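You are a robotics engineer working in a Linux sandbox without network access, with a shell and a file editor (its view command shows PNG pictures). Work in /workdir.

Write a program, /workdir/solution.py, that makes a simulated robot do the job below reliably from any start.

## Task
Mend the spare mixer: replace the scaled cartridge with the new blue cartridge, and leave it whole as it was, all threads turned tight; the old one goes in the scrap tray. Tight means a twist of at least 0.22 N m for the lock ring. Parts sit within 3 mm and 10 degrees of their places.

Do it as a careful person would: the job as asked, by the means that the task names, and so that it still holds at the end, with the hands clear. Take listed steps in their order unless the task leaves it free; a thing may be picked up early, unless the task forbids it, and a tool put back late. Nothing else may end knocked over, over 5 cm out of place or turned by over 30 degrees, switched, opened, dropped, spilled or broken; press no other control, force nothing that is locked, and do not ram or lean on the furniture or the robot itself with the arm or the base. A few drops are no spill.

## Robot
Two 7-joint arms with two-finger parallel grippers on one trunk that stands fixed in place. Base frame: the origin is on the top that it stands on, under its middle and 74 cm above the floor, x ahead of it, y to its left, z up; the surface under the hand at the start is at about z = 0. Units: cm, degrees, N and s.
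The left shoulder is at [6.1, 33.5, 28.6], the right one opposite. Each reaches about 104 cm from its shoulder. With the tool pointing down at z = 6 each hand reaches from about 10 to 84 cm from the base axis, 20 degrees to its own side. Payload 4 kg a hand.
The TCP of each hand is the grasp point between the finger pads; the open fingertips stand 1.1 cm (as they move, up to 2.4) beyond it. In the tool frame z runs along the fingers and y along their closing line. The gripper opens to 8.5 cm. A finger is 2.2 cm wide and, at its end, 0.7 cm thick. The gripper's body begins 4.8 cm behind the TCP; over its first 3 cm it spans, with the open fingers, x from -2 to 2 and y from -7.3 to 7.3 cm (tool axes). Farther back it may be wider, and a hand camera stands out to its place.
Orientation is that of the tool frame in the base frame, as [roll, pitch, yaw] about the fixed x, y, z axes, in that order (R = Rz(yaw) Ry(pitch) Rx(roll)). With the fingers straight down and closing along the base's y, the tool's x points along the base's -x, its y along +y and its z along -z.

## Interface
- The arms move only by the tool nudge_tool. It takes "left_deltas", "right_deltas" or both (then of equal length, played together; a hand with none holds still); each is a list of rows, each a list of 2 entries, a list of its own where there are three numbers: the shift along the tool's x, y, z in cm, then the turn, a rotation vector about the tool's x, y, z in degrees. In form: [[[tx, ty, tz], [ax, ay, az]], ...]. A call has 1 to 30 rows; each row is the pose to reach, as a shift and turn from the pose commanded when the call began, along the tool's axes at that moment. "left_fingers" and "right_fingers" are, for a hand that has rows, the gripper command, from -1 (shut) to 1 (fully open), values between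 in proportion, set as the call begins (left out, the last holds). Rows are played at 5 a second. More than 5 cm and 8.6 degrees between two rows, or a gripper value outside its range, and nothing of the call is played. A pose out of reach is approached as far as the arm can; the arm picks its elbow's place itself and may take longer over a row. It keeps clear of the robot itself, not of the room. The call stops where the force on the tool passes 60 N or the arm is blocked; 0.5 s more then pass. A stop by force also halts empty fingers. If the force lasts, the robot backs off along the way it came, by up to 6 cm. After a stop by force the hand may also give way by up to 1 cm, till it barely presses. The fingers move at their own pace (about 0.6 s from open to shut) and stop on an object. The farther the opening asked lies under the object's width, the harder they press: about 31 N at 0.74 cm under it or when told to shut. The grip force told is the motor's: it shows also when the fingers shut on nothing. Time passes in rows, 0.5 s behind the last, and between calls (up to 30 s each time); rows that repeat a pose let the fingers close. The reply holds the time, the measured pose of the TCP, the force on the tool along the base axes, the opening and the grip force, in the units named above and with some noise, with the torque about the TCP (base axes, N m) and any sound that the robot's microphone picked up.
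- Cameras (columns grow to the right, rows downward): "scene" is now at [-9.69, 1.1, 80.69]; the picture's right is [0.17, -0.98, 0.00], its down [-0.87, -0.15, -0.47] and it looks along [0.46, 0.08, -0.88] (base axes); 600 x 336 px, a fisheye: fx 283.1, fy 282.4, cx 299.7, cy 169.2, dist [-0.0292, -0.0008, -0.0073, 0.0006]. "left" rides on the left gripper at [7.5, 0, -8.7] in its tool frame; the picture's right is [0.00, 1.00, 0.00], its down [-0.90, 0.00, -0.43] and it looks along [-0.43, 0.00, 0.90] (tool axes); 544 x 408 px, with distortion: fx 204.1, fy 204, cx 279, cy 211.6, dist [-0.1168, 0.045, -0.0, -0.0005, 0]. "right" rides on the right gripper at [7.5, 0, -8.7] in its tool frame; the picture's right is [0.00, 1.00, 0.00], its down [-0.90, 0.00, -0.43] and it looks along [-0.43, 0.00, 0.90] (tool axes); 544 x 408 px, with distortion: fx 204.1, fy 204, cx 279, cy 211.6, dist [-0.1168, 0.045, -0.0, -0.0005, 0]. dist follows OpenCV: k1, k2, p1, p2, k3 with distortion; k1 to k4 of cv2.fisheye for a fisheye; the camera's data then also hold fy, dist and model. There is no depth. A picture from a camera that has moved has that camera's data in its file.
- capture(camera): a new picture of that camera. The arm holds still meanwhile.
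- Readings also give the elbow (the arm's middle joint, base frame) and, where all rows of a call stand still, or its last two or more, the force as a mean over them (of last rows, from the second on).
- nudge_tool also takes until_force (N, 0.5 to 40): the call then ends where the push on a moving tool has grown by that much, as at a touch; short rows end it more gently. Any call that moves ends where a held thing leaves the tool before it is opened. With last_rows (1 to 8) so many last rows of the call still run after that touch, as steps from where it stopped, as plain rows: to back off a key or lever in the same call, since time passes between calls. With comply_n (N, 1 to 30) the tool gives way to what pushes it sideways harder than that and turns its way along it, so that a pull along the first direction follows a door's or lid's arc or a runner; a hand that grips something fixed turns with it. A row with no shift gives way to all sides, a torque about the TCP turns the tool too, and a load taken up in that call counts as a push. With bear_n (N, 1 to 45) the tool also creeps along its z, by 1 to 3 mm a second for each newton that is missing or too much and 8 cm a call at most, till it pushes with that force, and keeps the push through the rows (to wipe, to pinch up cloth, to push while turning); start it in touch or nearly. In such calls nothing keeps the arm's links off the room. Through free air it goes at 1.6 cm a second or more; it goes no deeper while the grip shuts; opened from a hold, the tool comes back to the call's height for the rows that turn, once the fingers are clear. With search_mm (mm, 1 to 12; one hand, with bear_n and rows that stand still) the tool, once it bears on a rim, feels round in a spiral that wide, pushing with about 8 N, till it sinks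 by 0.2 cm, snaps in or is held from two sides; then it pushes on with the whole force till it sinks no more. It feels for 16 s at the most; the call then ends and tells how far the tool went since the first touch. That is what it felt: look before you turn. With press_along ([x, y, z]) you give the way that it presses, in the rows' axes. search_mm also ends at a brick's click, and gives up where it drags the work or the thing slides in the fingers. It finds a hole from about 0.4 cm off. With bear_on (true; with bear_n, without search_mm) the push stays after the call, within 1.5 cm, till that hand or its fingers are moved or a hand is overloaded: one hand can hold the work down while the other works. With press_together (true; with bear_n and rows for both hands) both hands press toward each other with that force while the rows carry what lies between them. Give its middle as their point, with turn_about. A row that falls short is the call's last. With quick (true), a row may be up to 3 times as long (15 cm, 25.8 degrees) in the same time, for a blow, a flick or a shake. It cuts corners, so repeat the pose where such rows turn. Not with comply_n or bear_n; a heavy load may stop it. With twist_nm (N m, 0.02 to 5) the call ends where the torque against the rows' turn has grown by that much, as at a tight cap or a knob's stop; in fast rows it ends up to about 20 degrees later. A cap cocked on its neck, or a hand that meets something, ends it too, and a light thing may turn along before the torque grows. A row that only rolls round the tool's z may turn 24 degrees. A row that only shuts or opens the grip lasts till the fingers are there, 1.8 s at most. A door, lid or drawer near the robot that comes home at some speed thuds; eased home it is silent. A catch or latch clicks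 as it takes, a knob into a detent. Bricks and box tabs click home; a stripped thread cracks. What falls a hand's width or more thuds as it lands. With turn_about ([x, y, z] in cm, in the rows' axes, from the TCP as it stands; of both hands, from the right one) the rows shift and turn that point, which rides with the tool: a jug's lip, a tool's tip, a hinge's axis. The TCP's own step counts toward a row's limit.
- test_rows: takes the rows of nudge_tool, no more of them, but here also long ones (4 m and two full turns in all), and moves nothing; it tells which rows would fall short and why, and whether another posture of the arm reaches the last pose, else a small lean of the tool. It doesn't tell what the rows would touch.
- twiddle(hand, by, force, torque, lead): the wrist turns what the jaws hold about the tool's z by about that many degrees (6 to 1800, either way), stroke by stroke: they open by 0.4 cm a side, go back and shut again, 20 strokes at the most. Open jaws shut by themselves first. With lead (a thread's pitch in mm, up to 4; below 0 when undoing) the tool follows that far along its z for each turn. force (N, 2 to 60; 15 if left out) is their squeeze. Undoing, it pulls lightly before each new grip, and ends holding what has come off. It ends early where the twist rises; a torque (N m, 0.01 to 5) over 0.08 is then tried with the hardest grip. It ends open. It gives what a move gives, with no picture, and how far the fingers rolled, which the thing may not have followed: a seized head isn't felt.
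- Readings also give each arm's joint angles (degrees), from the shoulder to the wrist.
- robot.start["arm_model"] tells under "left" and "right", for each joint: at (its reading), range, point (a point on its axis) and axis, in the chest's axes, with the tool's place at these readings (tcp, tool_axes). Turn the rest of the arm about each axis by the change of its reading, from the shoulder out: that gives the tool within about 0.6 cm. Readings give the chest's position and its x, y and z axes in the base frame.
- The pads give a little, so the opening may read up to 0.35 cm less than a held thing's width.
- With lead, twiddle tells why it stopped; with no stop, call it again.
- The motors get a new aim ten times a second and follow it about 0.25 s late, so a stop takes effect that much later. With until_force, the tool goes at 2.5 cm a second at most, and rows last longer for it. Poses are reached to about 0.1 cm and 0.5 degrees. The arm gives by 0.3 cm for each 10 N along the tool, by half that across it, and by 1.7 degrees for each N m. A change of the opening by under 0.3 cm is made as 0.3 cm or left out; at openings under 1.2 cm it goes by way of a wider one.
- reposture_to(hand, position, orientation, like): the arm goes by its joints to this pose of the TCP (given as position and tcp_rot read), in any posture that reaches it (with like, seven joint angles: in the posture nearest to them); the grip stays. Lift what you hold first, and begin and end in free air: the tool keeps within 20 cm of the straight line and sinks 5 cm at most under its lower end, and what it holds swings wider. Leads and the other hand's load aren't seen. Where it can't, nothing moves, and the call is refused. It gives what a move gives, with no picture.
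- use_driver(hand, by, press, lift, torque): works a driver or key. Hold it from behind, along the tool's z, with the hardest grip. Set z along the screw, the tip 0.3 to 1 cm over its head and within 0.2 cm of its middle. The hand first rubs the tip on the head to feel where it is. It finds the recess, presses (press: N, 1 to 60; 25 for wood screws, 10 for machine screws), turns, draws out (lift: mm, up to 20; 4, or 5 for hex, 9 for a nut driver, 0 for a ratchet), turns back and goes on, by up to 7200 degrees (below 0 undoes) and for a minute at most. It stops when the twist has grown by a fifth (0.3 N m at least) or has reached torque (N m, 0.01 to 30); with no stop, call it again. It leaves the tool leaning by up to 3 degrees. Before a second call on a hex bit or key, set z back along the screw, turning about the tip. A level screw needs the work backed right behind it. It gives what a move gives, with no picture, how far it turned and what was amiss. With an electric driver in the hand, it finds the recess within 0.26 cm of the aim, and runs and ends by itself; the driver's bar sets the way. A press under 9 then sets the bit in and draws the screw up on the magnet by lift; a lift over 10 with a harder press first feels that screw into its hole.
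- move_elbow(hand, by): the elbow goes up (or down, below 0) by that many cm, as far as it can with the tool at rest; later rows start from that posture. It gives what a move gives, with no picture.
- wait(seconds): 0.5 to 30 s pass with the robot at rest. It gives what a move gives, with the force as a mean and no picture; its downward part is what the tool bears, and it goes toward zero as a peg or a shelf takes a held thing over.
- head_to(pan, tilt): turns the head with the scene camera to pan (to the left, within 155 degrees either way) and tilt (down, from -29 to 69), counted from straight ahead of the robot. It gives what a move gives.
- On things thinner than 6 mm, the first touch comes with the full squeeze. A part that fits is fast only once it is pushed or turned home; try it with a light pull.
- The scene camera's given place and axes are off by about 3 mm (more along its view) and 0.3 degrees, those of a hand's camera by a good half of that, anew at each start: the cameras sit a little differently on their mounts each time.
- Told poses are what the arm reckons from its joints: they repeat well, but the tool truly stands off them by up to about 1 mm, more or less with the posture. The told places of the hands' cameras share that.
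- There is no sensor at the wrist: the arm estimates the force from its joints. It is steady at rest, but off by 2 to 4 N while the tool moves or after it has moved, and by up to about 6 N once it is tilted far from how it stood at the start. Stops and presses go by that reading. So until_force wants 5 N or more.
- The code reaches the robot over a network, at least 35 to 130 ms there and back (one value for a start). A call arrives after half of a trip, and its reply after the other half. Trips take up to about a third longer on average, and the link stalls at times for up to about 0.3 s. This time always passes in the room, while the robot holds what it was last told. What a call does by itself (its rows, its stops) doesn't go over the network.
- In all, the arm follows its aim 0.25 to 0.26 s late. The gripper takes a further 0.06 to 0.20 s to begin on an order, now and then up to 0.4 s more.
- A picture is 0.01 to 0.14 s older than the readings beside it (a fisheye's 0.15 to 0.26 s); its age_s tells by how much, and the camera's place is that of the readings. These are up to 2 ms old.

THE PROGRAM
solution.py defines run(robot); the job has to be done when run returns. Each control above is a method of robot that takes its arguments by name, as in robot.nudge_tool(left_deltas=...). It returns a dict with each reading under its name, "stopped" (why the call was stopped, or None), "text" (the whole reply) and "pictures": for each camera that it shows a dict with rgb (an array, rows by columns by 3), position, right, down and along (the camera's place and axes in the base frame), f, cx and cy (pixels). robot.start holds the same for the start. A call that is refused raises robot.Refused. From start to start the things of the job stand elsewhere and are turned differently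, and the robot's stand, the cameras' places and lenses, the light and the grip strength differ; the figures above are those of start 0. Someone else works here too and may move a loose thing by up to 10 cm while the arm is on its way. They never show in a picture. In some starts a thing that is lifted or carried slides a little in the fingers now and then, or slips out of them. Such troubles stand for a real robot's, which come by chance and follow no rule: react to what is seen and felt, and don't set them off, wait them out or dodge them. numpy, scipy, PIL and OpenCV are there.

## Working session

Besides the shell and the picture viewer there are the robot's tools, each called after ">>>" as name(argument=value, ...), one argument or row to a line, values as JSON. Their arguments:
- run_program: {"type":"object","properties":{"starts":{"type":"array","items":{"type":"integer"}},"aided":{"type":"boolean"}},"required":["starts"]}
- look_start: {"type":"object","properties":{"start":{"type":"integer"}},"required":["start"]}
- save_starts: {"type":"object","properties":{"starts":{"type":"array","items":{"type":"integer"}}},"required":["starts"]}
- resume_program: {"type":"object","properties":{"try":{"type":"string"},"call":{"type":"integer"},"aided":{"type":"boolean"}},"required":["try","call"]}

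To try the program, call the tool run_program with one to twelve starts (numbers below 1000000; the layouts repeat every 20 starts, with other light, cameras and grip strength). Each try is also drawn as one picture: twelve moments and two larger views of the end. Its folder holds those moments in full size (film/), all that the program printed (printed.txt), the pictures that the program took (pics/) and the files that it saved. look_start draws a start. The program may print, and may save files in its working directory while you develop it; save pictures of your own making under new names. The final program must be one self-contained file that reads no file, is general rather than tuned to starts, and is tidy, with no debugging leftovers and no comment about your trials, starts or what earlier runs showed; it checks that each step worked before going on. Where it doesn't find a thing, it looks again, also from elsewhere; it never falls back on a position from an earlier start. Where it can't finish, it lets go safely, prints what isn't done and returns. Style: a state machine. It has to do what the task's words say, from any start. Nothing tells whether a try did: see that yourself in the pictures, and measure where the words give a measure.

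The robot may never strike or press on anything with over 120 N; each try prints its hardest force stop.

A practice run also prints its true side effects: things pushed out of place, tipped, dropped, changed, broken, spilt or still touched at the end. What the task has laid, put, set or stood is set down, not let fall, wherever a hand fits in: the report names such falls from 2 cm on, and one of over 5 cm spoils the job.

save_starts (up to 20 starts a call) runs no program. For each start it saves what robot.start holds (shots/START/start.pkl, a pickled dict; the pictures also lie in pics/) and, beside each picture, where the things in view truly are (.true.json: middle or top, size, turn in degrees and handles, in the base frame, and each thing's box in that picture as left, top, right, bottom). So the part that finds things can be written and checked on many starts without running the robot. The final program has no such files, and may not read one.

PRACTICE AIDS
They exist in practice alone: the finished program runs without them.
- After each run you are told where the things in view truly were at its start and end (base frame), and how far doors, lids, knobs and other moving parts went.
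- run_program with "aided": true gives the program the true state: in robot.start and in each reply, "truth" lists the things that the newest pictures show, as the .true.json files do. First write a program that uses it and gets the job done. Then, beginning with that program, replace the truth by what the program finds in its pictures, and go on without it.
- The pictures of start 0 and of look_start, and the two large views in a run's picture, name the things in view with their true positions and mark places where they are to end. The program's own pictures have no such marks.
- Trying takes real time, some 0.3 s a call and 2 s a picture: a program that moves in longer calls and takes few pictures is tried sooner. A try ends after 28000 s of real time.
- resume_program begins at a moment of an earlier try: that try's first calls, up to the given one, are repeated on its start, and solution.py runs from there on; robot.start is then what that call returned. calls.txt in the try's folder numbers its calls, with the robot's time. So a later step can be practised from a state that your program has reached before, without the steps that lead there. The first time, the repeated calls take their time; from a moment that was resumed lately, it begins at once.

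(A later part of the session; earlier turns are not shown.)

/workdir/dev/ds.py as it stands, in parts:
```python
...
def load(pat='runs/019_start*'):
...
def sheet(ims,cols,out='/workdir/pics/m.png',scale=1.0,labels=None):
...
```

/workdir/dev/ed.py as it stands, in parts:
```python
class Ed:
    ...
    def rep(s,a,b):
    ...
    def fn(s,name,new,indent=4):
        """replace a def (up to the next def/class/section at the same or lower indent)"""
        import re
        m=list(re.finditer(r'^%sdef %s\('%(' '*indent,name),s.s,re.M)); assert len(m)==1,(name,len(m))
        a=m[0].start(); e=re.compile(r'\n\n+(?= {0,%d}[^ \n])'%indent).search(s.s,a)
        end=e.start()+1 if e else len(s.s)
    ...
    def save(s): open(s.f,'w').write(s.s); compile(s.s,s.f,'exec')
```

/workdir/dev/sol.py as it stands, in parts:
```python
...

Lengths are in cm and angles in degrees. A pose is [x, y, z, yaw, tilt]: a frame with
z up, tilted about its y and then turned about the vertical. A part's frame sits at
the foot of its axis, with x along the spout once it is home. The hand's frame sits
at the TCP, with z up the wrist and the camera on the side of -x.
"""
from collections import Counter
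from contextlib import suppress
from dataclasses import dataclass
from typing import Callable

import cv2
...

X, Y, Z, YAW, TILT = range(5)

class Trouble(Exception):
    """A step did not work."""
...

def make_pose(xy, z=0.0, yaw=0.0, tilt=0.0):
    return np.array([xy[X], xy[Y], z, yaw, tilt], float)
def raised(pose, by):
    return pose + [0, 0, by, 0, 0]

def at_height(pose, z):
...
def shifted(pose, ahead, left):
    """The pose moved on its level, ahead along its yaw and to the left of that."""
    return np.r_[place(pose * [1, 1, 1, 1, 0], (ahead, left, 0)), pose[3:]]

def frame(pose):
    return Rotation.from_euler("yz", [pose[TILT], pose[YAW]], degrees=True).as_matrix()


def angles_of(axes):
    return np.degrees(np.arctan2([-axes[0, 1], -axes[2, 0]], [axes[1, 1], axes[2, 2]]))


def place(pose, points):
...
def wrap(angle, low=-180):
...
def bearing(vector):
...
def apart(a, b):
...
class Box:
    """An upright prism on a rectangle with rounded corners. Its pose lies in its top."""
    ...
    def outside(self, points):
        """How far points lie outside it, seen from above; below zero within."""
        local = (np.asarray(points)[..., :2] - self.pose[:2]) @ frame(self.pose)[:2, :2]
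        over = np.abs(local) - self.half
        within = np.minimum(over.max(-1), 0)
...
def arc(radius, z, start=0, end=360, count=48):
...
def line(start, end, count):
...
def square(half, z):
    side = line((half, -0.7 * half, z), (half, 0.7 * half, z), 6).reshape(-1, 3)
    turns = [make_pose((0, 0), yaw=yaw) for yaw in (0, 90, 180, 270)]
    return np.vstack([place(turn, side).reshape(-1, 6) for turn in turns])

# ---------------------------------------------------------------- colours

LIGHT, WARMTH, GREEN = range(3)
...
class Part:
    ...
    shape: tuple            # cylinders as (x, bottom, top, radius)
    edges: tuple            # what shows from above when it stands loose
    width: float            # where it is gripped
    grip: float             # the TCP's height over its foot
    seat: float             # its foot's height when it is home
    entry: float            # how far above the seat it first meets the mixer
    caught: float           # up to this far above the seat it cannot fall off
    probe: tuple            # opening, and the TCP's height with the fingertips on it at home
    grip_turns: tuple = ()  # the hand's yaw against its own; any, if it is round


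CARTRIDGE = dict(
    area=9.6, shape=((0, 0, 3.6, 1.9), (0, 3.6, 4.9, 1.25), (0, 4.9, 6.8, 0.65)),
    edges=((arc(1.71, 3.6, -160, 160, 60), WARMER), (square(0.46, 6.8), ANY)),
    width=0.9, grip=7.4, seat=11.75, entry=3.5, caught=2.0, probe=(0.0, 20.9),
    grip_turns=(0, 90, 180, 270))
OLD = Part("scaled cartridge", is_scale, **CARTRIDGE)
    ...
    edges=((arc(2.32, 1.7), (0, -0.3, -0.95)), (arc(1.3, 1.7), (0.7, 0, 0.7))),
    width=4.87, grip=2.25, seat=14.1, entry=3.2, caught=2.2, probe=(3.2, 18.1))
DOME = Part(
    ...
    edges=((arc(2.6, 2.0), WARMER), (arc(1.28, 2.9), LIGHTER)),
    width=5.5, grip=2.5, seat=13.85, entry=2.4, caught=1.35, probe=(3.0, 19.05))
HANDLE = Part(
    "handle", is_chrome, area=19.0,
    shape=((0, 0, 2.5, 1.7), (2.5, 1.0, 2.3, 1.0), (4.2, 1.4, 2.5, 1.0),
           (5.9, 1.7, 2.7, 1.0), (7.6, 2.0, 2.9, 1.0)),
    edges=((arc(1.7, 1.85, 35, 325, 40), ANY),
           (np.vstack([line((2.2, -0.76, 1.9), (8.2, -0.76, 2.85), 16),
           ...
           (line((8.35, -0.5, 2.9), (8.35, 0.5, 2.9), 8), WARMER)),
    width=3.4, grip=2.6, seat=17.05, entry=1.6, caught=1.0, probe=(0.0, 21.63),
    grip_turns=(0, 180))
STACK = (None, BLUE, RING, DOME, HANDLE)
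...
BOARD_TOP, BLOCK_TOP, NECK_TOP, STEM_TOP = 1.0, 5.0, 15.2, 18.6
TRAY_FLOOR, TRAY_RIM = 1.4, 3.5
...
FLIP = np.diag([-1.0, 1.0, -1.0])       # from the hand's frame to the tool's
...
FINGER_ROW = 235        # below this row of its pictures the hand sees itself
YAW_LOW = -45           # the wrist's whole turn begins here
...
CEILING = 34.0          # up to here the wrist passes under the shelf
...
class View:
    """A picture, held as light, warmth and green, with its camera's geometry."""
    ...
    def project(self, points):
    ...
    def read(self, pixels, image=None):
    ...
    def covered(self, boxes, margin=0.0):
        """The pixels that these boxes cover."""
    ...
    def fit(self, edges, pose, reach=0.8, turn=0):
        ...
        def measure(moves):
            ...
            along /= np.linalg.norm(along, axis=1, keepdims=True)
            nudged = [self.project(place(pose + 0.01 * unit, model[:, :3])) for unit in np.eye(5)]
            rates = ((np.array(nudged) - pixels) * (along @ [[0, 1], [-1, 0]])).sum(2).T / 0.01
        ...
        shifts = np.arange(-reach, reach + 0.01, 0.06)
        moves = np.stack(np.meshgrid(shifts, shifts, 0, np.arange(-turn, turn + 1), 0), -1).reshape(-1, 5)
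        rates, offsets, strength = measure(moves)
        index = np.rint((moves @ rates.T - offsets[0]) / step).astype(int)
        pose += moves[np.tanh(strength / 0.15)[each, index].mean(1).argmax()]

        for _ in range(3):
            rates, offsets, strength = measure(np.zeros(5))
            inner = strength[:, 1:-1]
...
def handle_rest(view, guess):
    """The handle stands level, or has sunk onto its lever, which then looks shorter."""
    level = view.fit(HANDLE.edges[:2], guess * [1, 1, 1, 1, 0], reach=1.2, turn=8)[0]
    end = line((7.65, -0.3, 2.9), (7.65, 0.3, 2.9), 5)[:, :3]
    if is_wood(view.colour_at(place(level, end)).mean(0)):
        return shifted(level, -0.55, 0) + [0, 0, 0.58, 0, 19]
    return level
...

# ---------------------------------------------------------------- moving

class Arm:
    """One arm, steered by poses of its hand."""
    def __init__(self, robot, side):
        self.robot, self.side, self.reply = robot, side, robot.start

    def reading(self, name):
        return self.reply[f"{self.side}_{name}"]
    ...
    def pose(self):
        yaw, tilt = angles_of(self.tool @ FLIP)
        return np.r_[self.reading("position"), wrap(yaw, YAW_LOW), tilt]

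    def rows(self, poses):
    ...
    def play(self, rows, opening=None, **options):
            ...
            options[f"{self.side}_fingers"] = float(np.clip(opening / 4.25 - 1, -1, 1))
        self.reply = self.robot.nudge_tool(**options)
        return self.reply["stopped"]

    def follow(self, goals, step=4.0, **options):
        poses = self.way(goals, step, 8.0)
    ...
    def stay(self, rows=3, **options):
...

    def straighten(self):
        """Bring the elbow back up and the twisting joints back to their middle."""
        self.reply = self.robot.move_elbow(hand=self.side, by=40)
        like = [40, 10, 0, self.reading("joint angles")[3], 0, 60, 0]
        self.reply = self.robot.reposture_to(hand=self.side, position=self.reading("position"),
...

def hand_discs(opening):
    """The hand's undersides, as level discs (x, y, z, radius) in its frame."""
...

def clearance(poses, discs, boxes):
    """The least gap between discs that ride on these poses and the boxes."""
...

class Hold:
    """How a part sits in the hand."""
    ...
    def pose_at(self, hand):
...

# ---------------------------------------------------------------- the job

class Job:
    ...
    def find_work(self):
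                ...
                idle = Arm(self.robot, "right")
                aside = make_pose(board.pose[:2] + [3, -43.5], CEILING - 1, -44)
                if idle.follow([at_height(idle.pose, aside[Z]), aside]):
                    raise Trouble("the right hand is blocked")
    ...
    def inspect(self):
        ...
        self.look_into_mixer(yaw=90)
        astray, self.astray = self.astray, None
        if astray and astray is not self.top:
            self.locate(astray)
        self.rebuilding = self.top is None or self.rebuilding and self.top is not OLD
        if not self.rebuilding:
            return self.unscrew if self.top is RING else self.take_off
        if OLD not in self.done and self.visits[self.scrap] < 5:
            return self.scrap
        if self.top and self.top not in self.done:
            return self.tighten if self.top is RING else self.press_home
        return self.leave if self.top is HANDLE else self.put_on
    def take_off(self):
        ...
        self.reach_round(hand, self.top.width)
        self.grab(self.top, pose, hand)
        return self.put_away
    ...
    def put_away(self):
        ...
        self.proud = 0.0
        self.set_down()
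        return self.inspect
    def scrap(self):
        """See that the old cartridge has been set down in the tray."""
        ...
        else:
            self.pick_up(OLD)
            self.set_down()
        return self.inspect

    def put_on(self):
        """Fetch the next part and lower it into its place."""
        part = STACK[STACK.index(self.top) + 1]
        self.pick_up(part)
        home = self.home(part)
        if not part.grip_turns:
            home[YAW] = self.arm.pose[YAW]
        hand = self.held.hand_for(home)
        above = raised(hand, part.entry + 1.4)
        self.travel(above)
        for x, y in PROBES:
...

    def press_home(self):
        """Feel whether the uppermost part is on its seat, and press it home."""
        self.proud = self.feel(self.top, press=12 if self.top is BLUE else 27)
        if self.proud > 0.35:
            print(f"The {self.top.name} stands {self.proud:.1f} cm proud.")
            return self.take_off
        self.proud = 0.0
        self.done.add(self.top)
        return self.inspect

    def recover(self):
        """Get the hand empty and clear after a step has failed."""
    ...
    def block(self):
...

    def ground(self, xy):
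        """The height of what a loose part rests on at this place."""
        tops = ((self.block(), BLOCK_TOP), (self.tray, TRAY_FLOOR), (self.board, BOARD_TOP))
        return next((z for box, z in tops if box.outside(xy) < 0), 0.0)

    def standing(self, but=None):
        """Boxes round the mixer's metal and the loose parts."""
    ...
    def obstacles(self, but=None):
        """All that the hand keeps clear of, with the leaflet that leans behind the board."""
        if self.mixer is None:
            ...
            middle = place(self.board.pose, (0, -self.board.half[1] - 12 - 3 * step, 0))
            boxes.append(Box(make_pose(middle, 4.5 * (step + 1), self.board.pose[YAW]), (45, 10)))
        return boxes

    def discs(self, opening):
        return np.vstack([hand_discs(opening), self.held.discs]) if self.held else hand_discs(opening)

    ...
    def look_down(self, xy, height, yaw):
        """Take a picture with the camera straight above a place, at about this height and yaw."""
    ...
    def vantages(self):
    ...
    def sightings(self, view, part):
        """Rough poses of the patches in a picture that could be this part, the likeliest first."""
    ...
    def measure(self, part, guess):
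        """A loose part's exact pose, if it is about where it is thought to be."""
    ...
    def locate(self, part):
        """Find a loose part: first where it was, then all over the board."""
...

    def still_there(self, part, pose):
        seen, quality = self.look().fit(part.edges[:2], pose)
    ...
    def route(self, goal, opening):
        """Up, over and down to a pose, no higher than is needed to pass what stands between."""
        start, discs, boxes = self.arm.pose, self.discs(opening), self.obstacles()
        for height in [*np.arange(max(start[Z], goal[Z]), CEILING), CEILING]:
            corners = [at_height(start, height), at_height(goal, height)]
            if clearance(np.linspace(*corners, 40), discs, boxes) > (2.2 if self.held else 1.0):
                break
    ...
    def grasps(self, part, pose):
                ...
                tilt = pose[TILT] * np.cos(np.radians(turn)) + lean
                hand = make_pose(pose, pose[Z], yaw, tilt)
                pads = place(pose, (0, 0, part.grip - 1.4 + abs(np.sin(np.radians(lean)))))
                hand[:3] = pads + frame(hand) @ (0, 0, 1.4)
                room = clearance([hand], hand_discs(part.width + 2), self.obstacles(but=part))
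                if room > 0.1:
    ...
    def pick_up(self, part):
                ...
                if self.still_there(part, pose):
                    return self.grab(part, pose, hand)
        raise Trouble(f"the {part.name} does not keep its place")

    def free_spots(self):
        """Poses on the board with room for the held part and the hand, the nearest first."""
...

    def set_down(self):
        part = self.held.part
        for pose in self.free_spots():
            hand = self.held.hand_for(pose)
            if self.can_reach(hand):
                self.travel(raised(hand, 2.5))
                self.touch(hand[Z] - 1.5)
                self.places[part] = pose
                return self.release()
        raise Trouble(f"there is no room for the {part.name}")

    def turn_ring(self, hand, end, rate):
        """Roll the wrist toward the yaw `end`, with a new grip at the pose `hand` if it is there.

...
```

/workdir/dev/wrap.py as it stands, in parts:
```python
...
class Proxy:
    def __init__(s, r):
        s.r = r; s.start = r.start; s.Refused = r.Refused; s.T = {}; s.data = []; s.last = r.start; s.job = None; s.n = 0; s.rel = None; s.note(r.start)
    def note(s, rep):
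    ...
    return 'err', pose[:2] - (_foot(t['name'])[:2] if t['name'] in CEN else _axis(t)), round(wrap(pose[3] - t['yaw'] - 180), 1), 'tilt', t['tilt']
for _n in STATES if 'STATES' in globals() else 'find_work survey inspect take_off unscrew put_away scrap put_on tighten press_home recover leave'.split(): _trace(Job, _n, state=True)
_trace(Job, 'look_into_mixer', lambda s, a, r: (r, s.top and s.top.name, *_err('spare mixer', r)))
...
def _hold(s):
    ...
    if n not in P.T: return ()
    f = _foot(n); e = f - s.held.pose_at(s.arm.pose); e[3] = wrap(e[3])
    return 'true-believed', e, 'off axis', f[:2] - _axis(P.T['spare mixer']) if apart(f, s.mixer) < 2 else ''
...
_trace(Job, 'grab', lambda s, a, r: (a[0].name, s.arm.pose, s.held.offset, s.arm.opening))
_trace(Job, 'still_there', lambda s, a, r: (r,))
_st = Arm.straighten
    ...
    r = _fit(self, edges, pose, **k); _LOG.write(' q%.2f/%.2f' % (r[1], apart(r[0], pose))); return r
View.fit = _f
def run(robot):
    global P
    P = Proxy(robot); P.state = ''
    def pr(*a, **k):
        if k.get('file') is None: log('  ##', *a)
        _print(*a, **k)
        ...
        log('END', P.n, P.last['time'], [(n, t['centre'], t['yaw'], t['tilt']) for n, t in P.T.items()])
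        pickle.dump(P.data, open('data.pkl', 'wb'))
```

View /workdir/runs/027_start24/film.png

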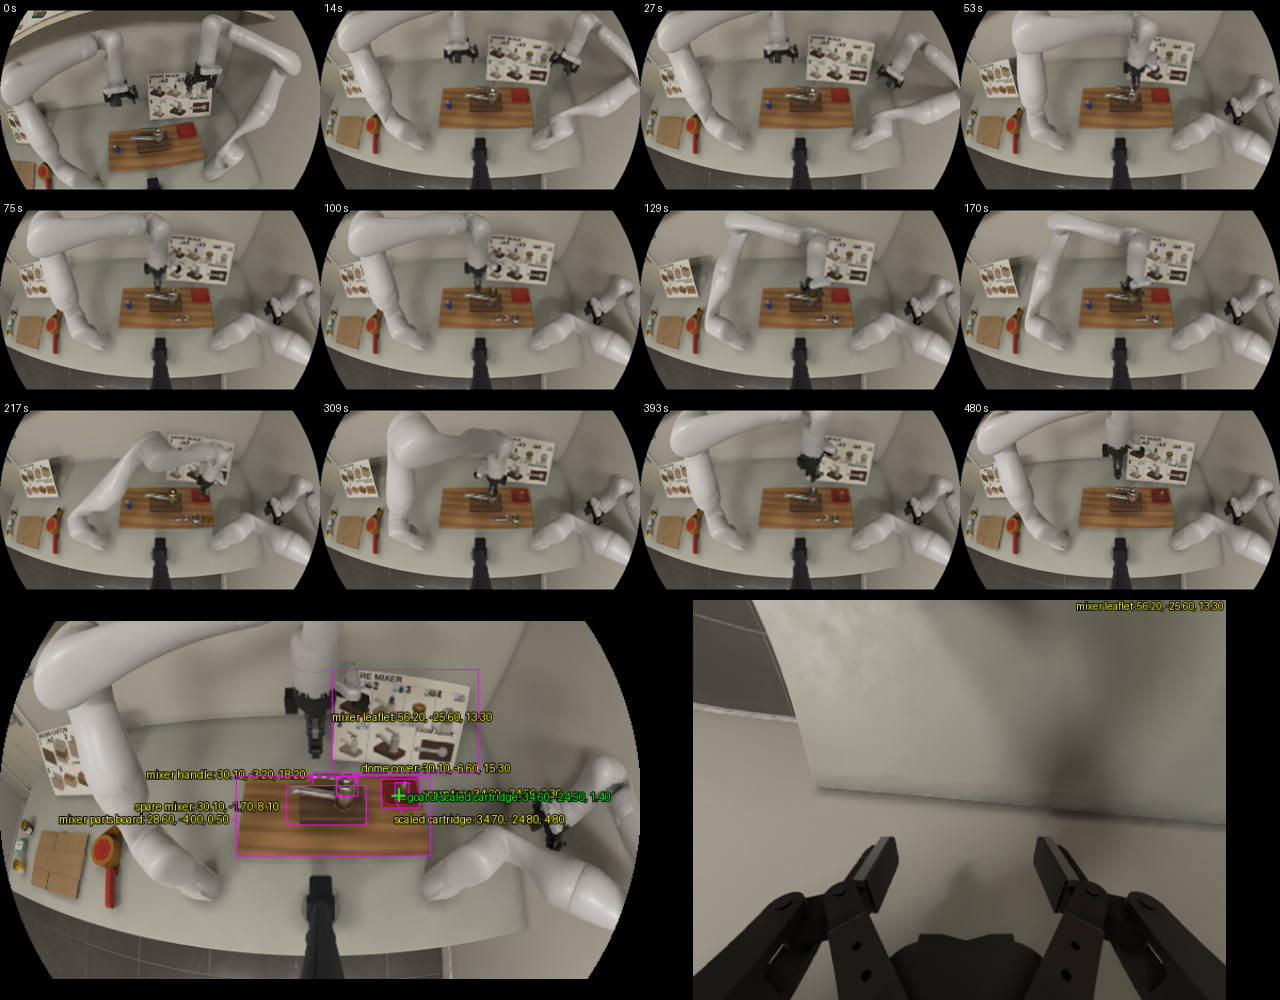

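```bash
cd /workdir/runs; python3 - <<'EOF'
import glob,re
for d in sorted(glob.glob('02[2-7]_start*')):
    st='';o=[]
    for l in open(d+'/log.txt'):
        m=re.match(r'([A-Z_]+) call \d+ t \S+ (.*)',l)
        if m: st=m[1][:5]+':'+m[2].split()[-1][:4]
        m=re.search(r'heard \S+ (.*)',l)
        if m: o.append(st+'='+m[1])
    s=' '.join(o).replace('PUT_A:hand=pop PUT_A:cove=pop','..').replace('PRESS:cove=snap PRESS:hand=snap','ok')
    print(d[:3]+d[9:],s[:150],end=' | ')
EOF
echo; tail -14 027_start24/calls.txt | tr '\n' ';'; python3 - <<'EOF'
import sys; sys.path.insert(0,'/workdir/dev')
import ds,glob
for r in sorted(glob.glob('/workdir/runs/02[467]_start*')):
    D=ds.load(r[9:])
    a,b=D[0]['last'],[x for x in D if x['state']=='survey'][0]['last']
    print(r[-11:],a['right_position'],a['right_elbow'],a['right_joint angles'][:3],'->',b['right_position'],b['right_elbow'],b['right_joint angles'][:3]) if b['right_elbow'][1]<-45 or a['right_elbow'][1]<-50 else 0
EOF
```

```text
0220 TAKE_:hand=pop PUT_A:cove=pop ok | 0222 .. ok | 0231 TAKE_:hand=pop PUT_A:cove=pop ok | 02314 .. | 0233 .. ok | 0235 .. ok | 0238 TAKE_:hand=pop TAKE_:cove=pop | 0239 PUT_A:hand=pop TAKE_:cove=pop ok | 02410 .. ok | 02414 TAKE_:hand=pop PUT_A:cove=pop ok | 0244 PUT_A:hand=pop TAKE_:cove=pop ok | 0245 .. ok | 0246 TAKE_:hand=pop PUT_A:cove=pop ok | 0247 .. ok | 0248 .. ok | 0249 .. ok | 0259  | 02622 .. ok | 02625 PUT_A:hand=pop TAKE_:cove=pop ok | 02627 .. ok | 02628  | 02629 .. ok | 02630 .. ok | 02631 .. ok | 02632 TAKE_:hand=pop PUT_A:cove=pop ok | 02633 .. ok | 02634 .. ok | 02635  | 02636 .. ok | 02720 .. ok | 02721 .. PRESS:cove=snap PUT_O:cove=thud | 02723 .. ok | 02724 TAKE_:hand=pop PUT_A:cove=pop ok PRESS:hand=pop | 02726 .. PUT_A:ring=thud | 02728 .. ok | 02735 .. ok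 | 02737 .. ok | 02738 .. PRESS:cove=snap | 02739 TAKE_:hand=pop PUT_A:cove=pop ok | 
282 462.7 s test_rows;283 464.3 s nudge_tool;284 464.4 s capture;285 466.0 s nudge_tool;286 467.0 s nudge_tool;287 471.0 s nudge_tool;288 472.2 s nudge_tool;289 474.8 s nudge_tool;290 476.0 s nudge_tool;291 476.1 s test_rows;292 477.7 s nudge_tool;293 477.8 s capture;294 479.0 s nudge_tool;295 480.4 s nudge_tool;024_start14 [45.79, -29.28, 35.66] [20.89, -48.41, 64.8] [-43.2, 31.4, -82.6] -> [31.85, -47.7, 33.01] [0.71, -48.8, 67.2] [-104.1, 24.2, -101.1]
/024_start4 [30.49, -22.04, 40.46] [5.9, -41.61, 69.79] [84.5, -12.4, 47.4] -> [31.93, -47.26, 32.99] [0.69, -47.5, 67.72] [66.3, -22.3, 71.3]
026_start25 [39.82, -22.99, 36.75] [20.3, -47.49, 65.4] [131.6, -29.8, 80.5] -> [36.28, -47.12, 33.08] [6.29, -56.7, 63.28] [88.3, -35.2, 74.3]
026_start34 [31.74, -20.36, 40.16] [6.0, -38.49, 70.3] [82.1, -8.1, 48.2] -> [31.19, -47.29, 32.97] [-0.02, -46.61, 68.02] [62.6, -21.4, 69.3]
027_start24 [37.27, -26.96, 36.06] [18.71, -52.21, 63.79] [121.2, -33.9, 69.3] -> [12.05, -57.59, 20.25] [-18.4, -51.1, 57.79] [34.8, -46.9, 65.2]
```

```bash
cd /workdir/dev; cat > t13.py <<'EOF'
import ds, numpy as np, cv2, sys
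from sol import *
def view(x):
    a=Arm(type('R',(),{'start':x['last']}),'left'); return View(x['pic'],x['gain'],frame(a.pose)@x['err'])
if __name__=='__main__':
  ims=[];labs=[]
  for r,n,c0,k in (('21','mixer handle',275,4),('26','lock ring',92,4),('38','mixer handle',22,4)):
    cnt=0;seen=[]
    for x in ds.load('runs/027_start'+r):
        t=x['known'].get(n)
        if x['call']<c0 or not t or x['pic']['model'].startswith('fish'): continue
        v=view(x); c=np.rint(v.project(np.array(t['centre']))).astype(int)
        if not(40<c[0]<500 and 30<c[1]<225) or any(np.linalg.norm(v.position-s)<3 for s in seen): continue
        seen.append(v.position)
        im=cv2.copyMakeBorder(x['pic']['rgb'],80,80,80,80,0)[c[1]:c[1]+160,c[0]:c[0]+160]
        ims.append(im); labs.append('%s %s'%(r,np.rint(v.position-t['centre']).astype(int))); cnt+=1
        if cnt==k: break
    while cnt<k: ims.append(np.zeros((160,160,3),np.uint8)); labs.append(''); cnt+=1
  ds.sheet(ims,4,labels=labs,scale=2)
EOF
python3 t13.py
```

```text
(no output)
```

View /workdir/pics/m.png

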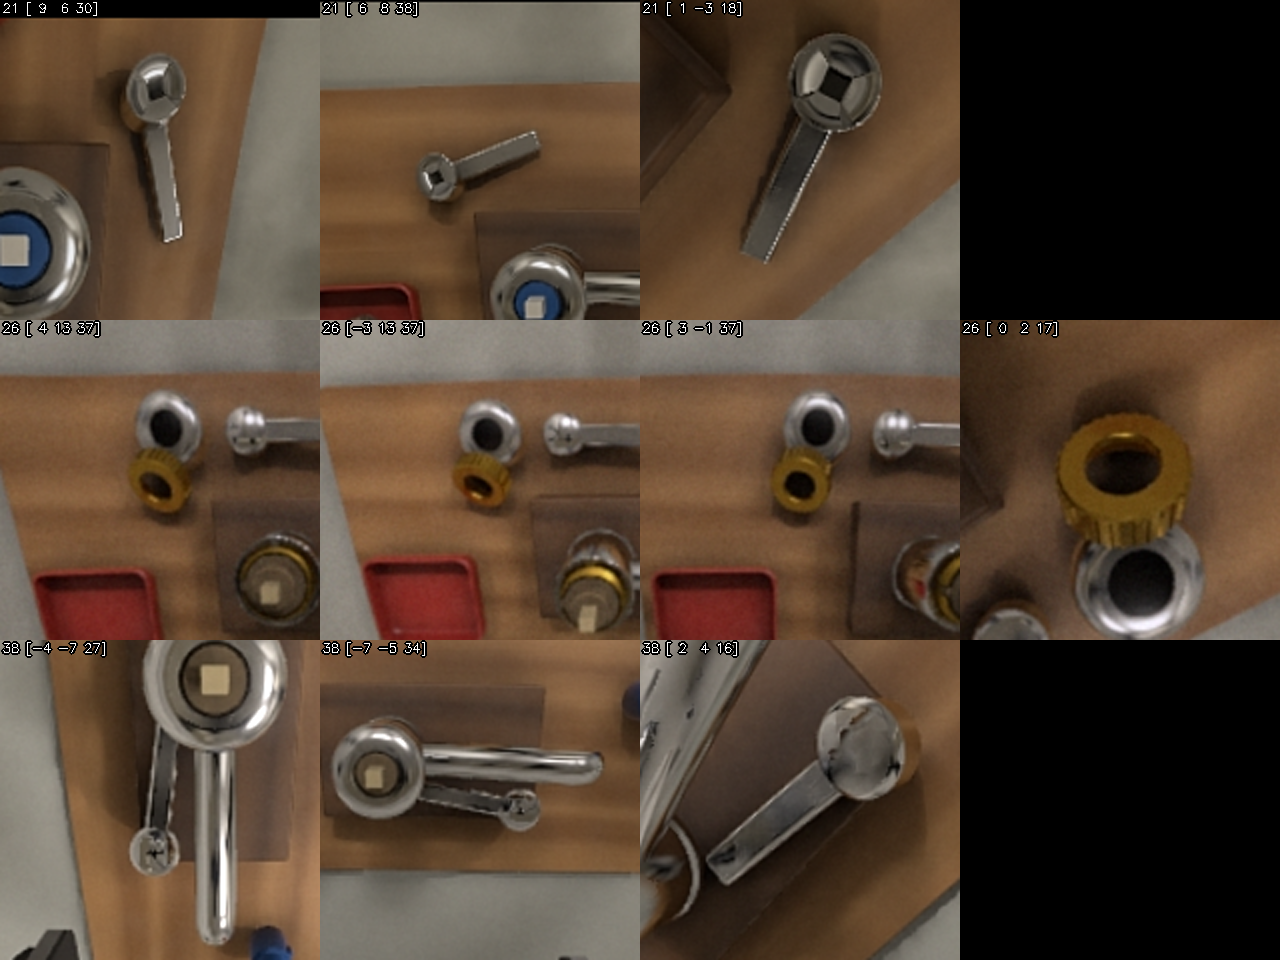

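```bash
cd /workdir/dev; cp sol.py sol_v2.py; cat > e3.py <<'EOF'
from ed import Ed
e=Ed('sol.py')
e.rep('''Lengths are in cm and angles in degrees. A pose is [x, y, z, yaw, tilt]: a frame with
z up, tilted about its y and then turned about the vertical. A part's frame sits at
the foot of its axis, with x along the spout once it is home. The hand's frame sits
at the TCP, with z up the wrist and the camera on the side of -x.
''','''Lengths are in cm and angles in degrees. A pose is [x, y, z, yaw, tilt, roll]: a frame
with z up, rolled about x, tilted about y and then turned about the vertical. A part's
frame sits at the foot of its axis, with x along the spout once it is home. The hand's
frame sits at the TCP, with z up the wrist and the camera on the side of -x.
''')
e.rep("X, Y, Z, YAW, TILT = range(5)","X, Y, Z, YAW, TILT, ROLL = range(6)")
e.fn('make_pose','''def make_pose(xy=(0, 0), z=0.0, yaw=0.0, tilt=0.0, roll=0.0):
    return np.array([xy[X], xy[Y], z, yaw, tilt, roll], float)
''',0)
e.rep("return pose + [0, 0, by, 0, 0]","return pose + make_pose(z=by)")
e.rep("    return np.r_[place(pose * [1, 1, 1, 1, 0], (ahead, left, 0)), pose[3:]]","    return np.r_[place(make_pose(pose, *pose[2:4]), (ahead, left, 0)), pose[3:]]")
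e.rep('''Rotation.from_euler("yz", [pose[TILT], pose[YAW]], degrees=True).as_matrix()''','''Rotation.from_euler("ZYX", pose[3:], degrees=True).as_matrix()''')
e.fn('angles_of','''def angles_of(axes):
    yaw, tilt, roll = Rotation.from_matrix(axes).as_euler("ZYX", degrees=True)
    return wrap(yaw, YAW_LOW), tilt, roll
''',0)
e.rep("make_pose((0, 0), yaw=yaw)","make_pose(yaw=yaw)")
e.rep('''        local = (np.asarray(points)[..., :2] - self.pose[:2]) @ frame(self.pose)[:2, :2]
''','''        local = (np.asarray(points)[..., :2] - self.pose[:2]) @ frame(self.pose)[:2, :2]
''')
e.rep('''# ---------------------------------------------------------------- colours
''','''def turned_shape(*profile):
    """Points on a round body, from its radii and their heights."""
    return np.vstack([arc(radius, z, count=16)[:, :3] for radius, z in profile])


# ---------------------------------------------------------------- colours
''')
e.rep('''    edges: tuple            # what shows from above when it stands loose
''','''    edges: tuple            # what shows from above when it stands loose
    skin: np.ndarray        # points on it that show its colour
    rests: tuple            # the tilts and rolls in which it may lie after a fall
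    pinches: tuple          # where it can be taken then, as (point, closing lines, width)
''')
e.rep('''    grip_turns: tuple = ()  # the hand's yaw against its own; any, if it is round
''','''    grip_turns: tuple = ()  # the hand's yaw against its own; any, if it is round
    snaps: bool = False     # whether it clicks home
''')
e.rep('''CARTRIDGE = dict(
''','''ACROSS = arc(1, 0, -7.5, 172.5, 12)[:, :3]
ALONG = np.array([(0, 0, 1.0)])
ANY_TILT = ((0, 0), (35, 0), (90, 0), (145, 0), (180, 0))
CARTRIDGE = dict(
''')
e.rep('''    width=0.9, grip=7.4,''','''    skin=turned_shape((1.7, 0), (1.7, 1.8), (1.7, 3.6), (1.2, 4.9)), rests=((0, 0), (90, 0)),
    pinches=(((0, 0, 2.2), ACROSS, 3.5), ((0, 0, 3.4), ALONG, 6.8)),
    width=0.9, grip=7.4,''')
e.rep('''    width=4.87, grip=2.25,''','''    skin=turned_shape((2.35, 0), (2.35, 1.7), (1.9, 1.7), (1.4, 1.7)), rests=ANY_TILT,
    pinches=(((0, 0, 0.85), ACROSS, 4.87),),
    width=4.87, grip=2.25,''')
e.rep('''    width=5.5, grip=2.5, seat=13.85, entry=2.4, caught=1.35, probe=(3.0, 19.05))''','''    skin=turned_shape((2.7, 0), (2.6, 1.9), (2.1, 2.6), (1.4, 2.9)), rests=ANY_TILT,
    pinches=(((0, 0, 1.1), ACROSS, 5.5),),
    width=5.5, grip=2.5, seat=13.85, entry=2.4, caught=1.35, probe=(3.0, 19.05), snaps=True)''')
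e.rep('''    width=3.4, grip=2.6,''','''    skin=np.vstack([turned_shape((1.65, 0), (1.6, 1.8), (0.7, 2.5)),
                    *(line((1.9, y, 1.9 - z), (8.5, y, 2.9 - z), 8)[:, :3]
                      for y in (-0.7, 0.7) for z in (0, 0.6))]),
    rests=((0, 0), (19, 0), (4, 180), (7, 90), (7, -90)),
    pinches=(((0, 0, 1.1), ACROSS[3:10], 3.4), ((0, 0, 1.25), ALONG, 2.5),
             ((3.4, 0, 1.8), ACROSS[6:7], 1.5)),
    width=3.4, grip=2.6,''')
e.rep("    grip_turns=(0, 180))","    grip_turns=(0, 180), snaps=True)")
# fit: six numbers
e.rep("for unit in np.eye(5)]","for unit in np.eye(6)[:4]]")
e.rep("np.arange(-turn, turn + 1), 0), -1).reshape(-1, 5)","np.arange(-turn, turn + 1)), -1).reshape(-1, 4)")
e.rep("        pose += moves[np.tanh","        pose[:4] += moves[np.tanh")
e.rep("measure(np.zeros(5))","measure(np.zeros(4))")
e.rep("guess * [1, 1, 1, 1, 0], reach=1.2","make_pose(guess, *guess[2:4]), reach=1.2")
e.rep("return shifted(level, -0.55, 0) + [0, 0, 0.58, 0, 19]","return shifted(level, -0.55, 0) + make_pose(z=0.58, tilt=19)")
e.rep('''# ---------------------------------------------------------------- moving
''','''def stray_map(view, part, hidden):
    """How far each pixel lies from the part's colour, from 0 to 1; a little where that can't be told."""
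    stray = cv2.distanceTransform(np.uint8(~part.colour(view.smooth)), cv2.DIST_L2, 3) / 6
    stray[view.covered(hidden, 0.2)] = 0.25
    stray[FINGER_ROW:] = 0.25
    return np.minimum(stray, 1) - 0.25


def read_fallen(views, part, near, hidden, ground):
    """The rest in which a part best keeps within its colour in all pictures, and how far it strays."""
    maps = [stray_map(view, part, hidden) for view in views]
    found = []
    for tilt, roll in part.rests:
        rest = make_pose(tilt=tilt, roll=roll)
        skin = place(rest, part.skin)
        rest[:3] = -np.r_[skin[:, :2].mean(0), skin[:, Z].min()]
        skin += rest[:3]
        spot, yaw = np.asarray(near)[:2], 0.0
        for step, count, turn, turns in ((0.4, 8, 15, 12), (0.12, 4, 4, 3)):
            grid = np.mgrid[-count:count + 1, -count:count + 1].reshape(2, -1).T * step + spot
            spots, yaws = np.c_[grid, ground(grid)], yaw + turn * np.arange(-turns, turns + 1)
            points = spots[:, None, None] + [place(make_pose(yaw=yaw), skin) for yaw in yaws]
            strays = np.mean([view.read(view.project(points), stray).mean((2, 3))
                              for view, stray in zip(views, maps)], 0) + 0.25
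            best = np.unravel_index(strays.argmin(), strays.shape)
            spot, yaw = grid[best[0]], yaws[best[1]]
        foot = place(make_pose(spot, spots[best[0], Z], yaw), rest[:3])
        found.append((np.r_[foot, yaw, tilt, roll], strays.min()))
    return min(found, key=lambda fitted: fitted[1])


# ---------------------------------------------------------------- moving
''')
e.rep('''        self.robot, self.side, self.reply = robot, side, robot.start
''','''        self.robot, self.side, self.reply = robot, side, robot.start
        self.latched = False        # whether a part was last heard to snap on, not to pop off
''')
e.rep('''        yaw, tilt = angles_of(self.tool @ FLIP)
        return np.r_[self.reading("position"), wrap(yaw, YAW_LOW), tilt]
''','''        return np.r_[self.reading("position"), angles_of(self.tool @ FLIP)]
''')
e.rep('''        self.reply = self.robot.nudge_tool(**options)
''','''        self.reply = self.robot.nudge_tool(**options)
        for sound in re.findall("snap|pop", str(self.reply.get("heard"))):
            self.latched = sound == "snap"
''')
e.rep("from collections import Counter\n","import re\nfrom collections import Counter\n")
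e.rep('''    def straighten(self):
        """Bring the elbow back up and the twisting joints back to their middle."""
        self.reply = self.robot.move_elbow(hand=self.side, by=40)
''','''    def raise_elbow(self):
        self.reply = self.robot.move_elbow(hand=self.side, by=40)

    def straighten(self):
        """Bring the elbow back up and the twisting joints back to their middle."""
        self.raise_elbow()
''')
e.fn('hand_discs','''def hand_balls(opening):
    """Balls (x, y, z, radius) that fill the hand and the wrist, in the hand's frame."""
    side = opening / 2
    half = [(-0.7, side + 0.45, -1.8, 0.45), (0.7, side + 0.45, -1.8, 0.45),
            (-0.6, side + 0.55, -0.4, 0.55), (0.6, side + 0.55, -0.4, 0.55),
            (0, side + 1.1, 1.8, 1.2), (0, side + 1.2, 4.6, 1.9), (0, 4.6, 7.2, 2.1),
            (0, 1.5, 6.8, 2.2), (-6, 2.2, 12.5, 2.5)]
    middle = [(4.2, 0, 9.3, 2.0), (-8.3, 0, 9.3, 2.0), (-4.5, 0, 10, 2.0), (0, 0, 11, 4.2),
              (0, 0, 17, 4.5), (0, 0, 24, 5.0), (0, 0, 31, 6.5)]
    return np.vstack([half, np.multiply(half, [1, -1, 1, 1]), middle])


def underside(pose, balls):
    """The height of the lowest of the balls that ride on a pose."""
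    return (place(pose, balls[:, :3])[:, Z] - balls[:, 3]).min()
''',0)
e.fn('clearance','''def clearance(poses, balls, boxes):
    """The least gap between balls that ride on these poses and the boxes."""
    points = np.array([place(pose, balls[:, :3]) for pose in poses])
    gaps = np.array([(box.outside(points), points[..., Z] - box.pose[Z]) for box in boxes])
    return (np.linalg.norm(np.maximum(gaps, 0), axis=1) - balls[:, 3]).min()
''',0)
a=e.s.index('class Hold:'); b=e.s.index('# ---------------------------------------------------------------- the job')
e.s=e.s[:a]+'''def hand_on(point, yaw, tilt, ground):
    """The hand with its pads on a point, or as little above it as keeps the fingertips off the ground."""
    hand = make_pose(point, point[Z], yaw, tilt)
    hand[:3] = place(hand, (0, 0, 1.4))
    return raised(hand, max(ground - underside(hand, hand_balls(0)[:4]), 0))


class Hold:
    """How a part sits in the hand."""

    def __init__(self, part, pose, hand, width):
        self.part, self.width = part, width
        self.axes = frame(hand).T @ frame(pose)
        self.offset = frame(hand).T @ (pose[:3] - hand[:3])
        self.balls = np.c_[part.skin @ self.axes.T + self.offset, np.zeros(len(part.skin))]

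    def hand_for(self, pose):
        axes = frame(pose) @ self.axes.T
        return np.r_[pose[:3] - axes @ self.offset, angles_of(axes)]

    def landings(self):
        """Poses of the hand over level ground to let go in, with their costs, the best first.

        The part is to be near upright, or else lever down, and to fall as little as can be.
        """
        upright = -np.degrees(np.arctan2(self.axes[X, Z], self.axes[Z, Z]))
        choices = []
        for tilt in (np.clip(upright, -75, 75), *range(-75, 76, 15)):
            hand = make_pose(tilt=tilt)
            up = (frame(hand) @ self.axes)[Z]
            rest = -underside(hand, self.balls)
            fall = max(-0.1 - underside(hand, hand_balls(self.width + 2)) - rest, 0)
            cost = np.degrees(np.arccos(np.clip(up[Z], -1, 1))) + 20 * up[X] + 6 * fall + 0.05 * abs(tilt)
            choices.append((cost, raised(hand, rest + fall)))
        return sorted(choices, key=lambda choice: choice[0])


'''+e.s[b:]
e.s=e.s.replace('hand_discs','hand_balls').replace('self.discs(','self.balls(').replace('def discs','def balls').replace('.held.discs','.held.balls').replace('start, discs, boxes','start, balls, boxes').replace('40), discs, boxes','40), balls, boxes')
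e.rep('''                aside = make_pose(board.pose[:2] + [3, -43.5], CEILING - 1, -44)
''','''                idle.raise_elbow()
                aside = make_pose(board.pose[:2] + [3, -43.5], CEILING - 1, -44)
''')
e.rep('''        astray, self.astray = self.astray, None
        if astray and astray is not self.top:
            self.locate(astray)
''','''        if self.astray and self.astray is not self.top:
            return self.retrieve
        self.astray = None
        if self.top and self.top.snaps and not self.arm.latched:
            self.done.discard(self.top)
''')
e.rep("        if OLD not in self.done and self.visits[self.scrap] < 5:","        if OLD not in self.done:")
e.rep('''        else:
            self.pick_up(OLD)
            self.set_down()
        return self.inspect
''','''        else:
            self.astray = OLD
        return self.inspect

    def retrieve(self):
        """Find a fallen part. Unless it stands ready to be taken, set it down upright in the open."""
        part = self.astray
        pose = self.search(part)
        if part is not OLD and frame(pose)[Z, Z] > 0.9 and self.ground(pose) == BOARD_TOP:
            exact = self.measure(part, pose)
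            if exact is not None and self.grasps(part, exact):
                self.astray = None
                return self.inspect
        self.take_as_it_lies(part, pose)
        self.set_down()
        if part is OLD:
            self.astray = None
        return self.inspect
''')
e.rep('''        self.pick_up(part)
        home = self.home(part)
''','''        self.astray = part
        self.pick_up(part)
        home = self.home(part)
''')
e.rep('''        hand = self.held.hand_for(home)
        above''','''        hand = self.held.hand_for(home)
        self.arm.latched = False
        above''')
e.fn('press_home','''    def press_home(self):
        """Press the uppermost part home, and feel and hear that it is."""
        for _ in range(3):
            self.proud = self.feel(self.top, press=27 if self.top.snaps else 12)
            if self.proud < 0.35 and (self.arm.latched or not self.top.snaps):
                self.proud = 0.0
                self.done.add(self.top)
                return self.inspect
        print(f"The {self.top.name} does not go home.")
        return self.take_off
''')
e.fn('ground','''    def ground(self, xy):
        """The height of what a loose part rests on at these places."""
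        tops = {BLOCK_TOP: self.block(), TRAY_FLOOR: self.tray, BOARD_TOP: self.board}
        return np.select([box.outside(xy) < 0 for box in tops.values()], list(tops))
''')
e.rep('''            boxes.append(Box(make_pose(middle, 4.5 * (step + 1), self.board.pose[YAW]), (45, 10)))
''','''            boxes.append(Box(make_pose(middle, 4.5 * (step + 1), self.board.pose[YAW]), (45, 10)))
        for end in (-1, 1):
            middle = place(self.board.pose, (end * (self.board.half[0] + 30), 0, 0))
            boxes.append(Box(make_pose(middle, 14, self.board.pose[YAW]), (15, 45)))
''')
e.rep('''"""All that the hand keeps clear of, with the leaflet that leans behind the board."""''','''"""All that the hand keeps clear of, with the leaflet and what stands beyond the board."""''')
e.rep('''    def still_there(self''','''    def search(self, part):
        """Find a part that may lie anyhow, from three sides."""
        spots = [self.places.pop(part)] if part in self.places else []
        for spot in spots + self.vantages():
            for guess in self.sightings(self.look_down(spot, 40, yaw=0), part)[:3]:
                around = [shifted(make_pose(guess, yaw=yaw), -8, 0) for yaw in (0, 120, 240)]
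                views = [self.look_down(spot, guess[Z] + 22, spot[YAW]) for spot in around]
                near = shifted(guess, 2.5 * (part is HANDLE), 0)
                pose, stray = read_fallen(views, part, near, self.standing(), self.ground)
                if stray < 0.2:
                    return pose
        raise Trouble(f"the {part.name} is not to be seen")

    def still_there(self''')
e.fn('pinch','''    def pinch(self, width, slack=0.35):
        self.arm.stay(opening=0)
        if abs(self.arm.opening - width) > slack:
            raise Trouble(f"the fingers hold {self.arm.opening:.1f} cm, not {width:.1f}")
''')
e.fn('grab','''    def grab(self, part, pose, hand, width, slack=0.35):
        """Shut the fingers, which centre the part between them."""
        miss = frame(hand).T @ (self.arm.pose - hand)[:3] * [1, 0, 1]
        self.pinch(width, slack)
        self.held = Hold(part, pose, np.r_[place(hand, miss), hand[3:]], self.arm.opening)
        self.places.pop(part, None)
''')
e.rep("self.grab(self.top, pose, hand)","self.grab(self.top, pose, hand, self.top.width)")
e.rep("return self.grab(part, pose, hand)","return self.grab(part, pose, hand, part.width)")
e.rep('''                hand = make_pose(pose, pose[Z], yaw, tilt)
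                pads = place(pose, (0, 0, part.grip - 1.4 + abs(np.sin(np.radians(lean)))))
                hand[:3] = pads + frame(hand) @ (0, 0, 1.4)
''','''                hand = hand_on(place(pose, (0, 0, part.grip - 1.4)), yaw, tilt, self.ground(pose))
''')
e.fn('free_spots','''    def take_as_it_lies(self, part, pose):
        """Grip a fallen part so that the hand can turn it as near upright as may be."""
        choices, boxes = [], self.obstacles(but=part)
        ground = place(pose, part.skin)[:, Z].min() + 0.15
        for point, lines, width in part.pinches:
            balls = hand_balls(min(width + 2, 8.5))
            level = [way for way in lines @ frame(pose).T if abs(way[Z]) < 0.25]
            for way, side, tilt in product(level, (-90, 90), range(-60, 61, 15)):
                hand = hand_on(place(pose, point), wrap(bearing(way) + side, YAW_LOW), tilt, ground)
                room = clearance([hand], balls, boxes)
                if room > 0 and underside(hand, balls) > ground - 0.01:
                    cost = Hold(part, pose, hand, width).landings()[0][0] + 0.08 * abs(tilt)
                    choices.append((cost - 5 * min(room, 1.5) + 4 * np.hypot(*point[:2]), hand, width))
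        for _, hand, width in sorted(choices, key=lambda choice: choice[0]):
            if self.can_reach(hand):
                self.travel(raised(hand, 5), opening=width + 2)
                self.lower_to(hand)
                return self.grab(part, pose, hand, width, slack=1.0)
        raise Trouble(f"the hand cannot get at the {part.name}")

    def free_spots(self, landing):
        """Poses of the hand that leave the held part in the open, or in the tray if it is scrap."""
        length, width = np.subtract(self.board.half, 4.0)
        spots = place(self.board.pose, np.mgrid[-length:length:1.5, -width:width:1.0, 0:1].reshape(3, -1).T)
        handy, spout = shifted(self.mixer, -2, 9), shifted(self.mixer, 20, 0)
        spots = sorted(spots[self.ground(spots) == BOARD_TOP],
                       key=lambda spot: apart(spot, handy) - 0.6 * apart(spot, spout))
        places = [([at_height(self.tray.pose, TRAY_FLOOR)[:3]], 0.2)] * (self.held.part is OLD) + [(spots, 1.5)]
        yaws = [wrap(self.mixer[YAW] + turn, YAW_LOW) for turn in range(0, 360, 30)]
        yaws.sort(key=lambda yaw: 4 * abs(wrap(2 * (yaw - self.mixer[YAW]))) + abs(yaw - self.arm.pose[YAW]))
        balls, boxes = self.balls(self.held.width + 2), self.obstacles()
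        for (spots, room), yaw in product(places, yaws):
            hand = landing + make_pose(yaw=yaw)
            hand[:2] -= place(hand, self.held.balls[:, :3]).mean(0)[:2]
            hands = (hand + make_pose(spot, spot[Z]) for spot in spots)
            yield from islice((hand for hand in hands
                               if self.board.outside(place(hand, self.held.balls[:, :3])).max() < -1.5
                               and clearance([hand], balls, boxes) > room), 0, 12, 6)
''')
e.fn('set_down','''    def set_down(self):
        part = self.held.part
        for _, landing in self.held.landings()[:5]:
            for hand in self.free_spots(landing):
                if self.can_reach(hand):
                    self.travel(raised(hand, 2.5))
                    rests = underside(hand, self.held.balls) < self.ground(hand) + 0.5
                    self.touch(hand[Z] - 1.5) if rests else self.move([hand], step=0.5, until_force=8)
                    self.places[part] = make_pose(place(hand, self.held.offset), BOARD_TOP,
                                                  bearing(frame(hand) @ self.held.axes[:, X]))
                    return self.release()
        raise Trouble(f"there is no room for the {part.name}")
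''')
e.rep("from dataclasses import dataclass\n","from dataclasses import dataclass\nfrom itertools import islice, product\n")
e.save()
w=Ed('wrap.py')
w.rep("'find_work survey inspect take_off unscrew put_away scrap put_on","'find_work survey inspect take_off unscrew put_away scrap retrieve put_on")
w.rep("e = f - s.held.pose_at(s.arm.pose); e[3] = wrap(e[3])","h = s.arm.pose; e = (f - np.r_[place(h, s.held.offset), angles_of(frame(h) @ s.held.axes)])[:5]; e[3] = wrap(e[3])")
w.rep("_trace(Job, 'still_there'","_trace(Job, 'search', lambda s, a, r: (a[0].name, r, 'TRUE', [P.T.get(a[0].name.replace('handle', 'mixer handle'), {}).get(k) for k in ('centre', 'yaw', 'tilt')]))\n_trace(Job, 'still_there'")
w.rep("View.fit = _f\n","""View.fit = _f
_rf = read_fallen
def read_fallen(views, part, near, hidden, ground):
    t = _time.process_time(); r = _rf(views, part, near, hidden, ground); log('   fallen', part.name, r[0], round(float(r[1]), 3), round(_time.process_time() - t, 1))
    j = P.job; P.falls.append(dict(idx=len(P.data) - len(views), n=len(views), part=part.name, near=near, hidden=[vars(b) for b in hidden], mixer=j.mixer.copy(), board=vars(j.board), tray=vars(j.tray), top=j.top and j.top.name, places={k.name: v for k, v in j.places.items()})); return r
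""")
w.rep("s.T = {}; s.data = [];","s.T = {}; s.data = []; s.falls = [];")
w.rep("        pickle.dump(P.data, open('data.pkl', 'wb'))","        pickle.dump(P.data, open('data.pkl', 'wb')); pickle.dump(P.falls, open('falls.pkl', 'wb'))")
w.save()
EOF
python3 e3.py && python3 t12.py; grep -n "^PUT_ON\|^SCRAP" ../runs/026_start30/log.txt ../runs/027_start20/log.txt | head -12
```

```text
027_start20 0 [[-0.07, -0.2, 0.18, 0.0, np.float64(0.74)], [-0.07, -0.2, 0.18, 0.0, np.float64(0.74)], [-0.07, -0.2, 0.18, 0.0, np.float64(0.74)]]
done
../runs/026_start30/log.txt:49:SCRAP call 111 t 182.3 None
../runs/026_start30/log.txt:52:PUT_ON call 117 t 187.5 None
../runs/026_start30/log.txt:66:PUT_ON call 143 t 225.6 blue cartridge
../runs/026_start30/log.txt:98:PUT_ON call 202 t 343.9 lock ring
../runs/026_start30/log.txt:114:PUT_ON call 231 t 382.2 dome cover
../runs/027_start20/log.txt:50:SCRAP call 115 t 204.1 None
../runs/027_start20/log.txt:53:PUT_ON call 121 t 209.8 None
../runs/027_start20/log.txt:67:PUT_ON call 153 t 261.7 blue cartridge
../runs/027_start20/log.txt:99:PUT_ON call 216 t 391.1 lock ring
../runs/027_start20/log.txt:114:PUT_ON call 244 t 432.8 dome cover
```

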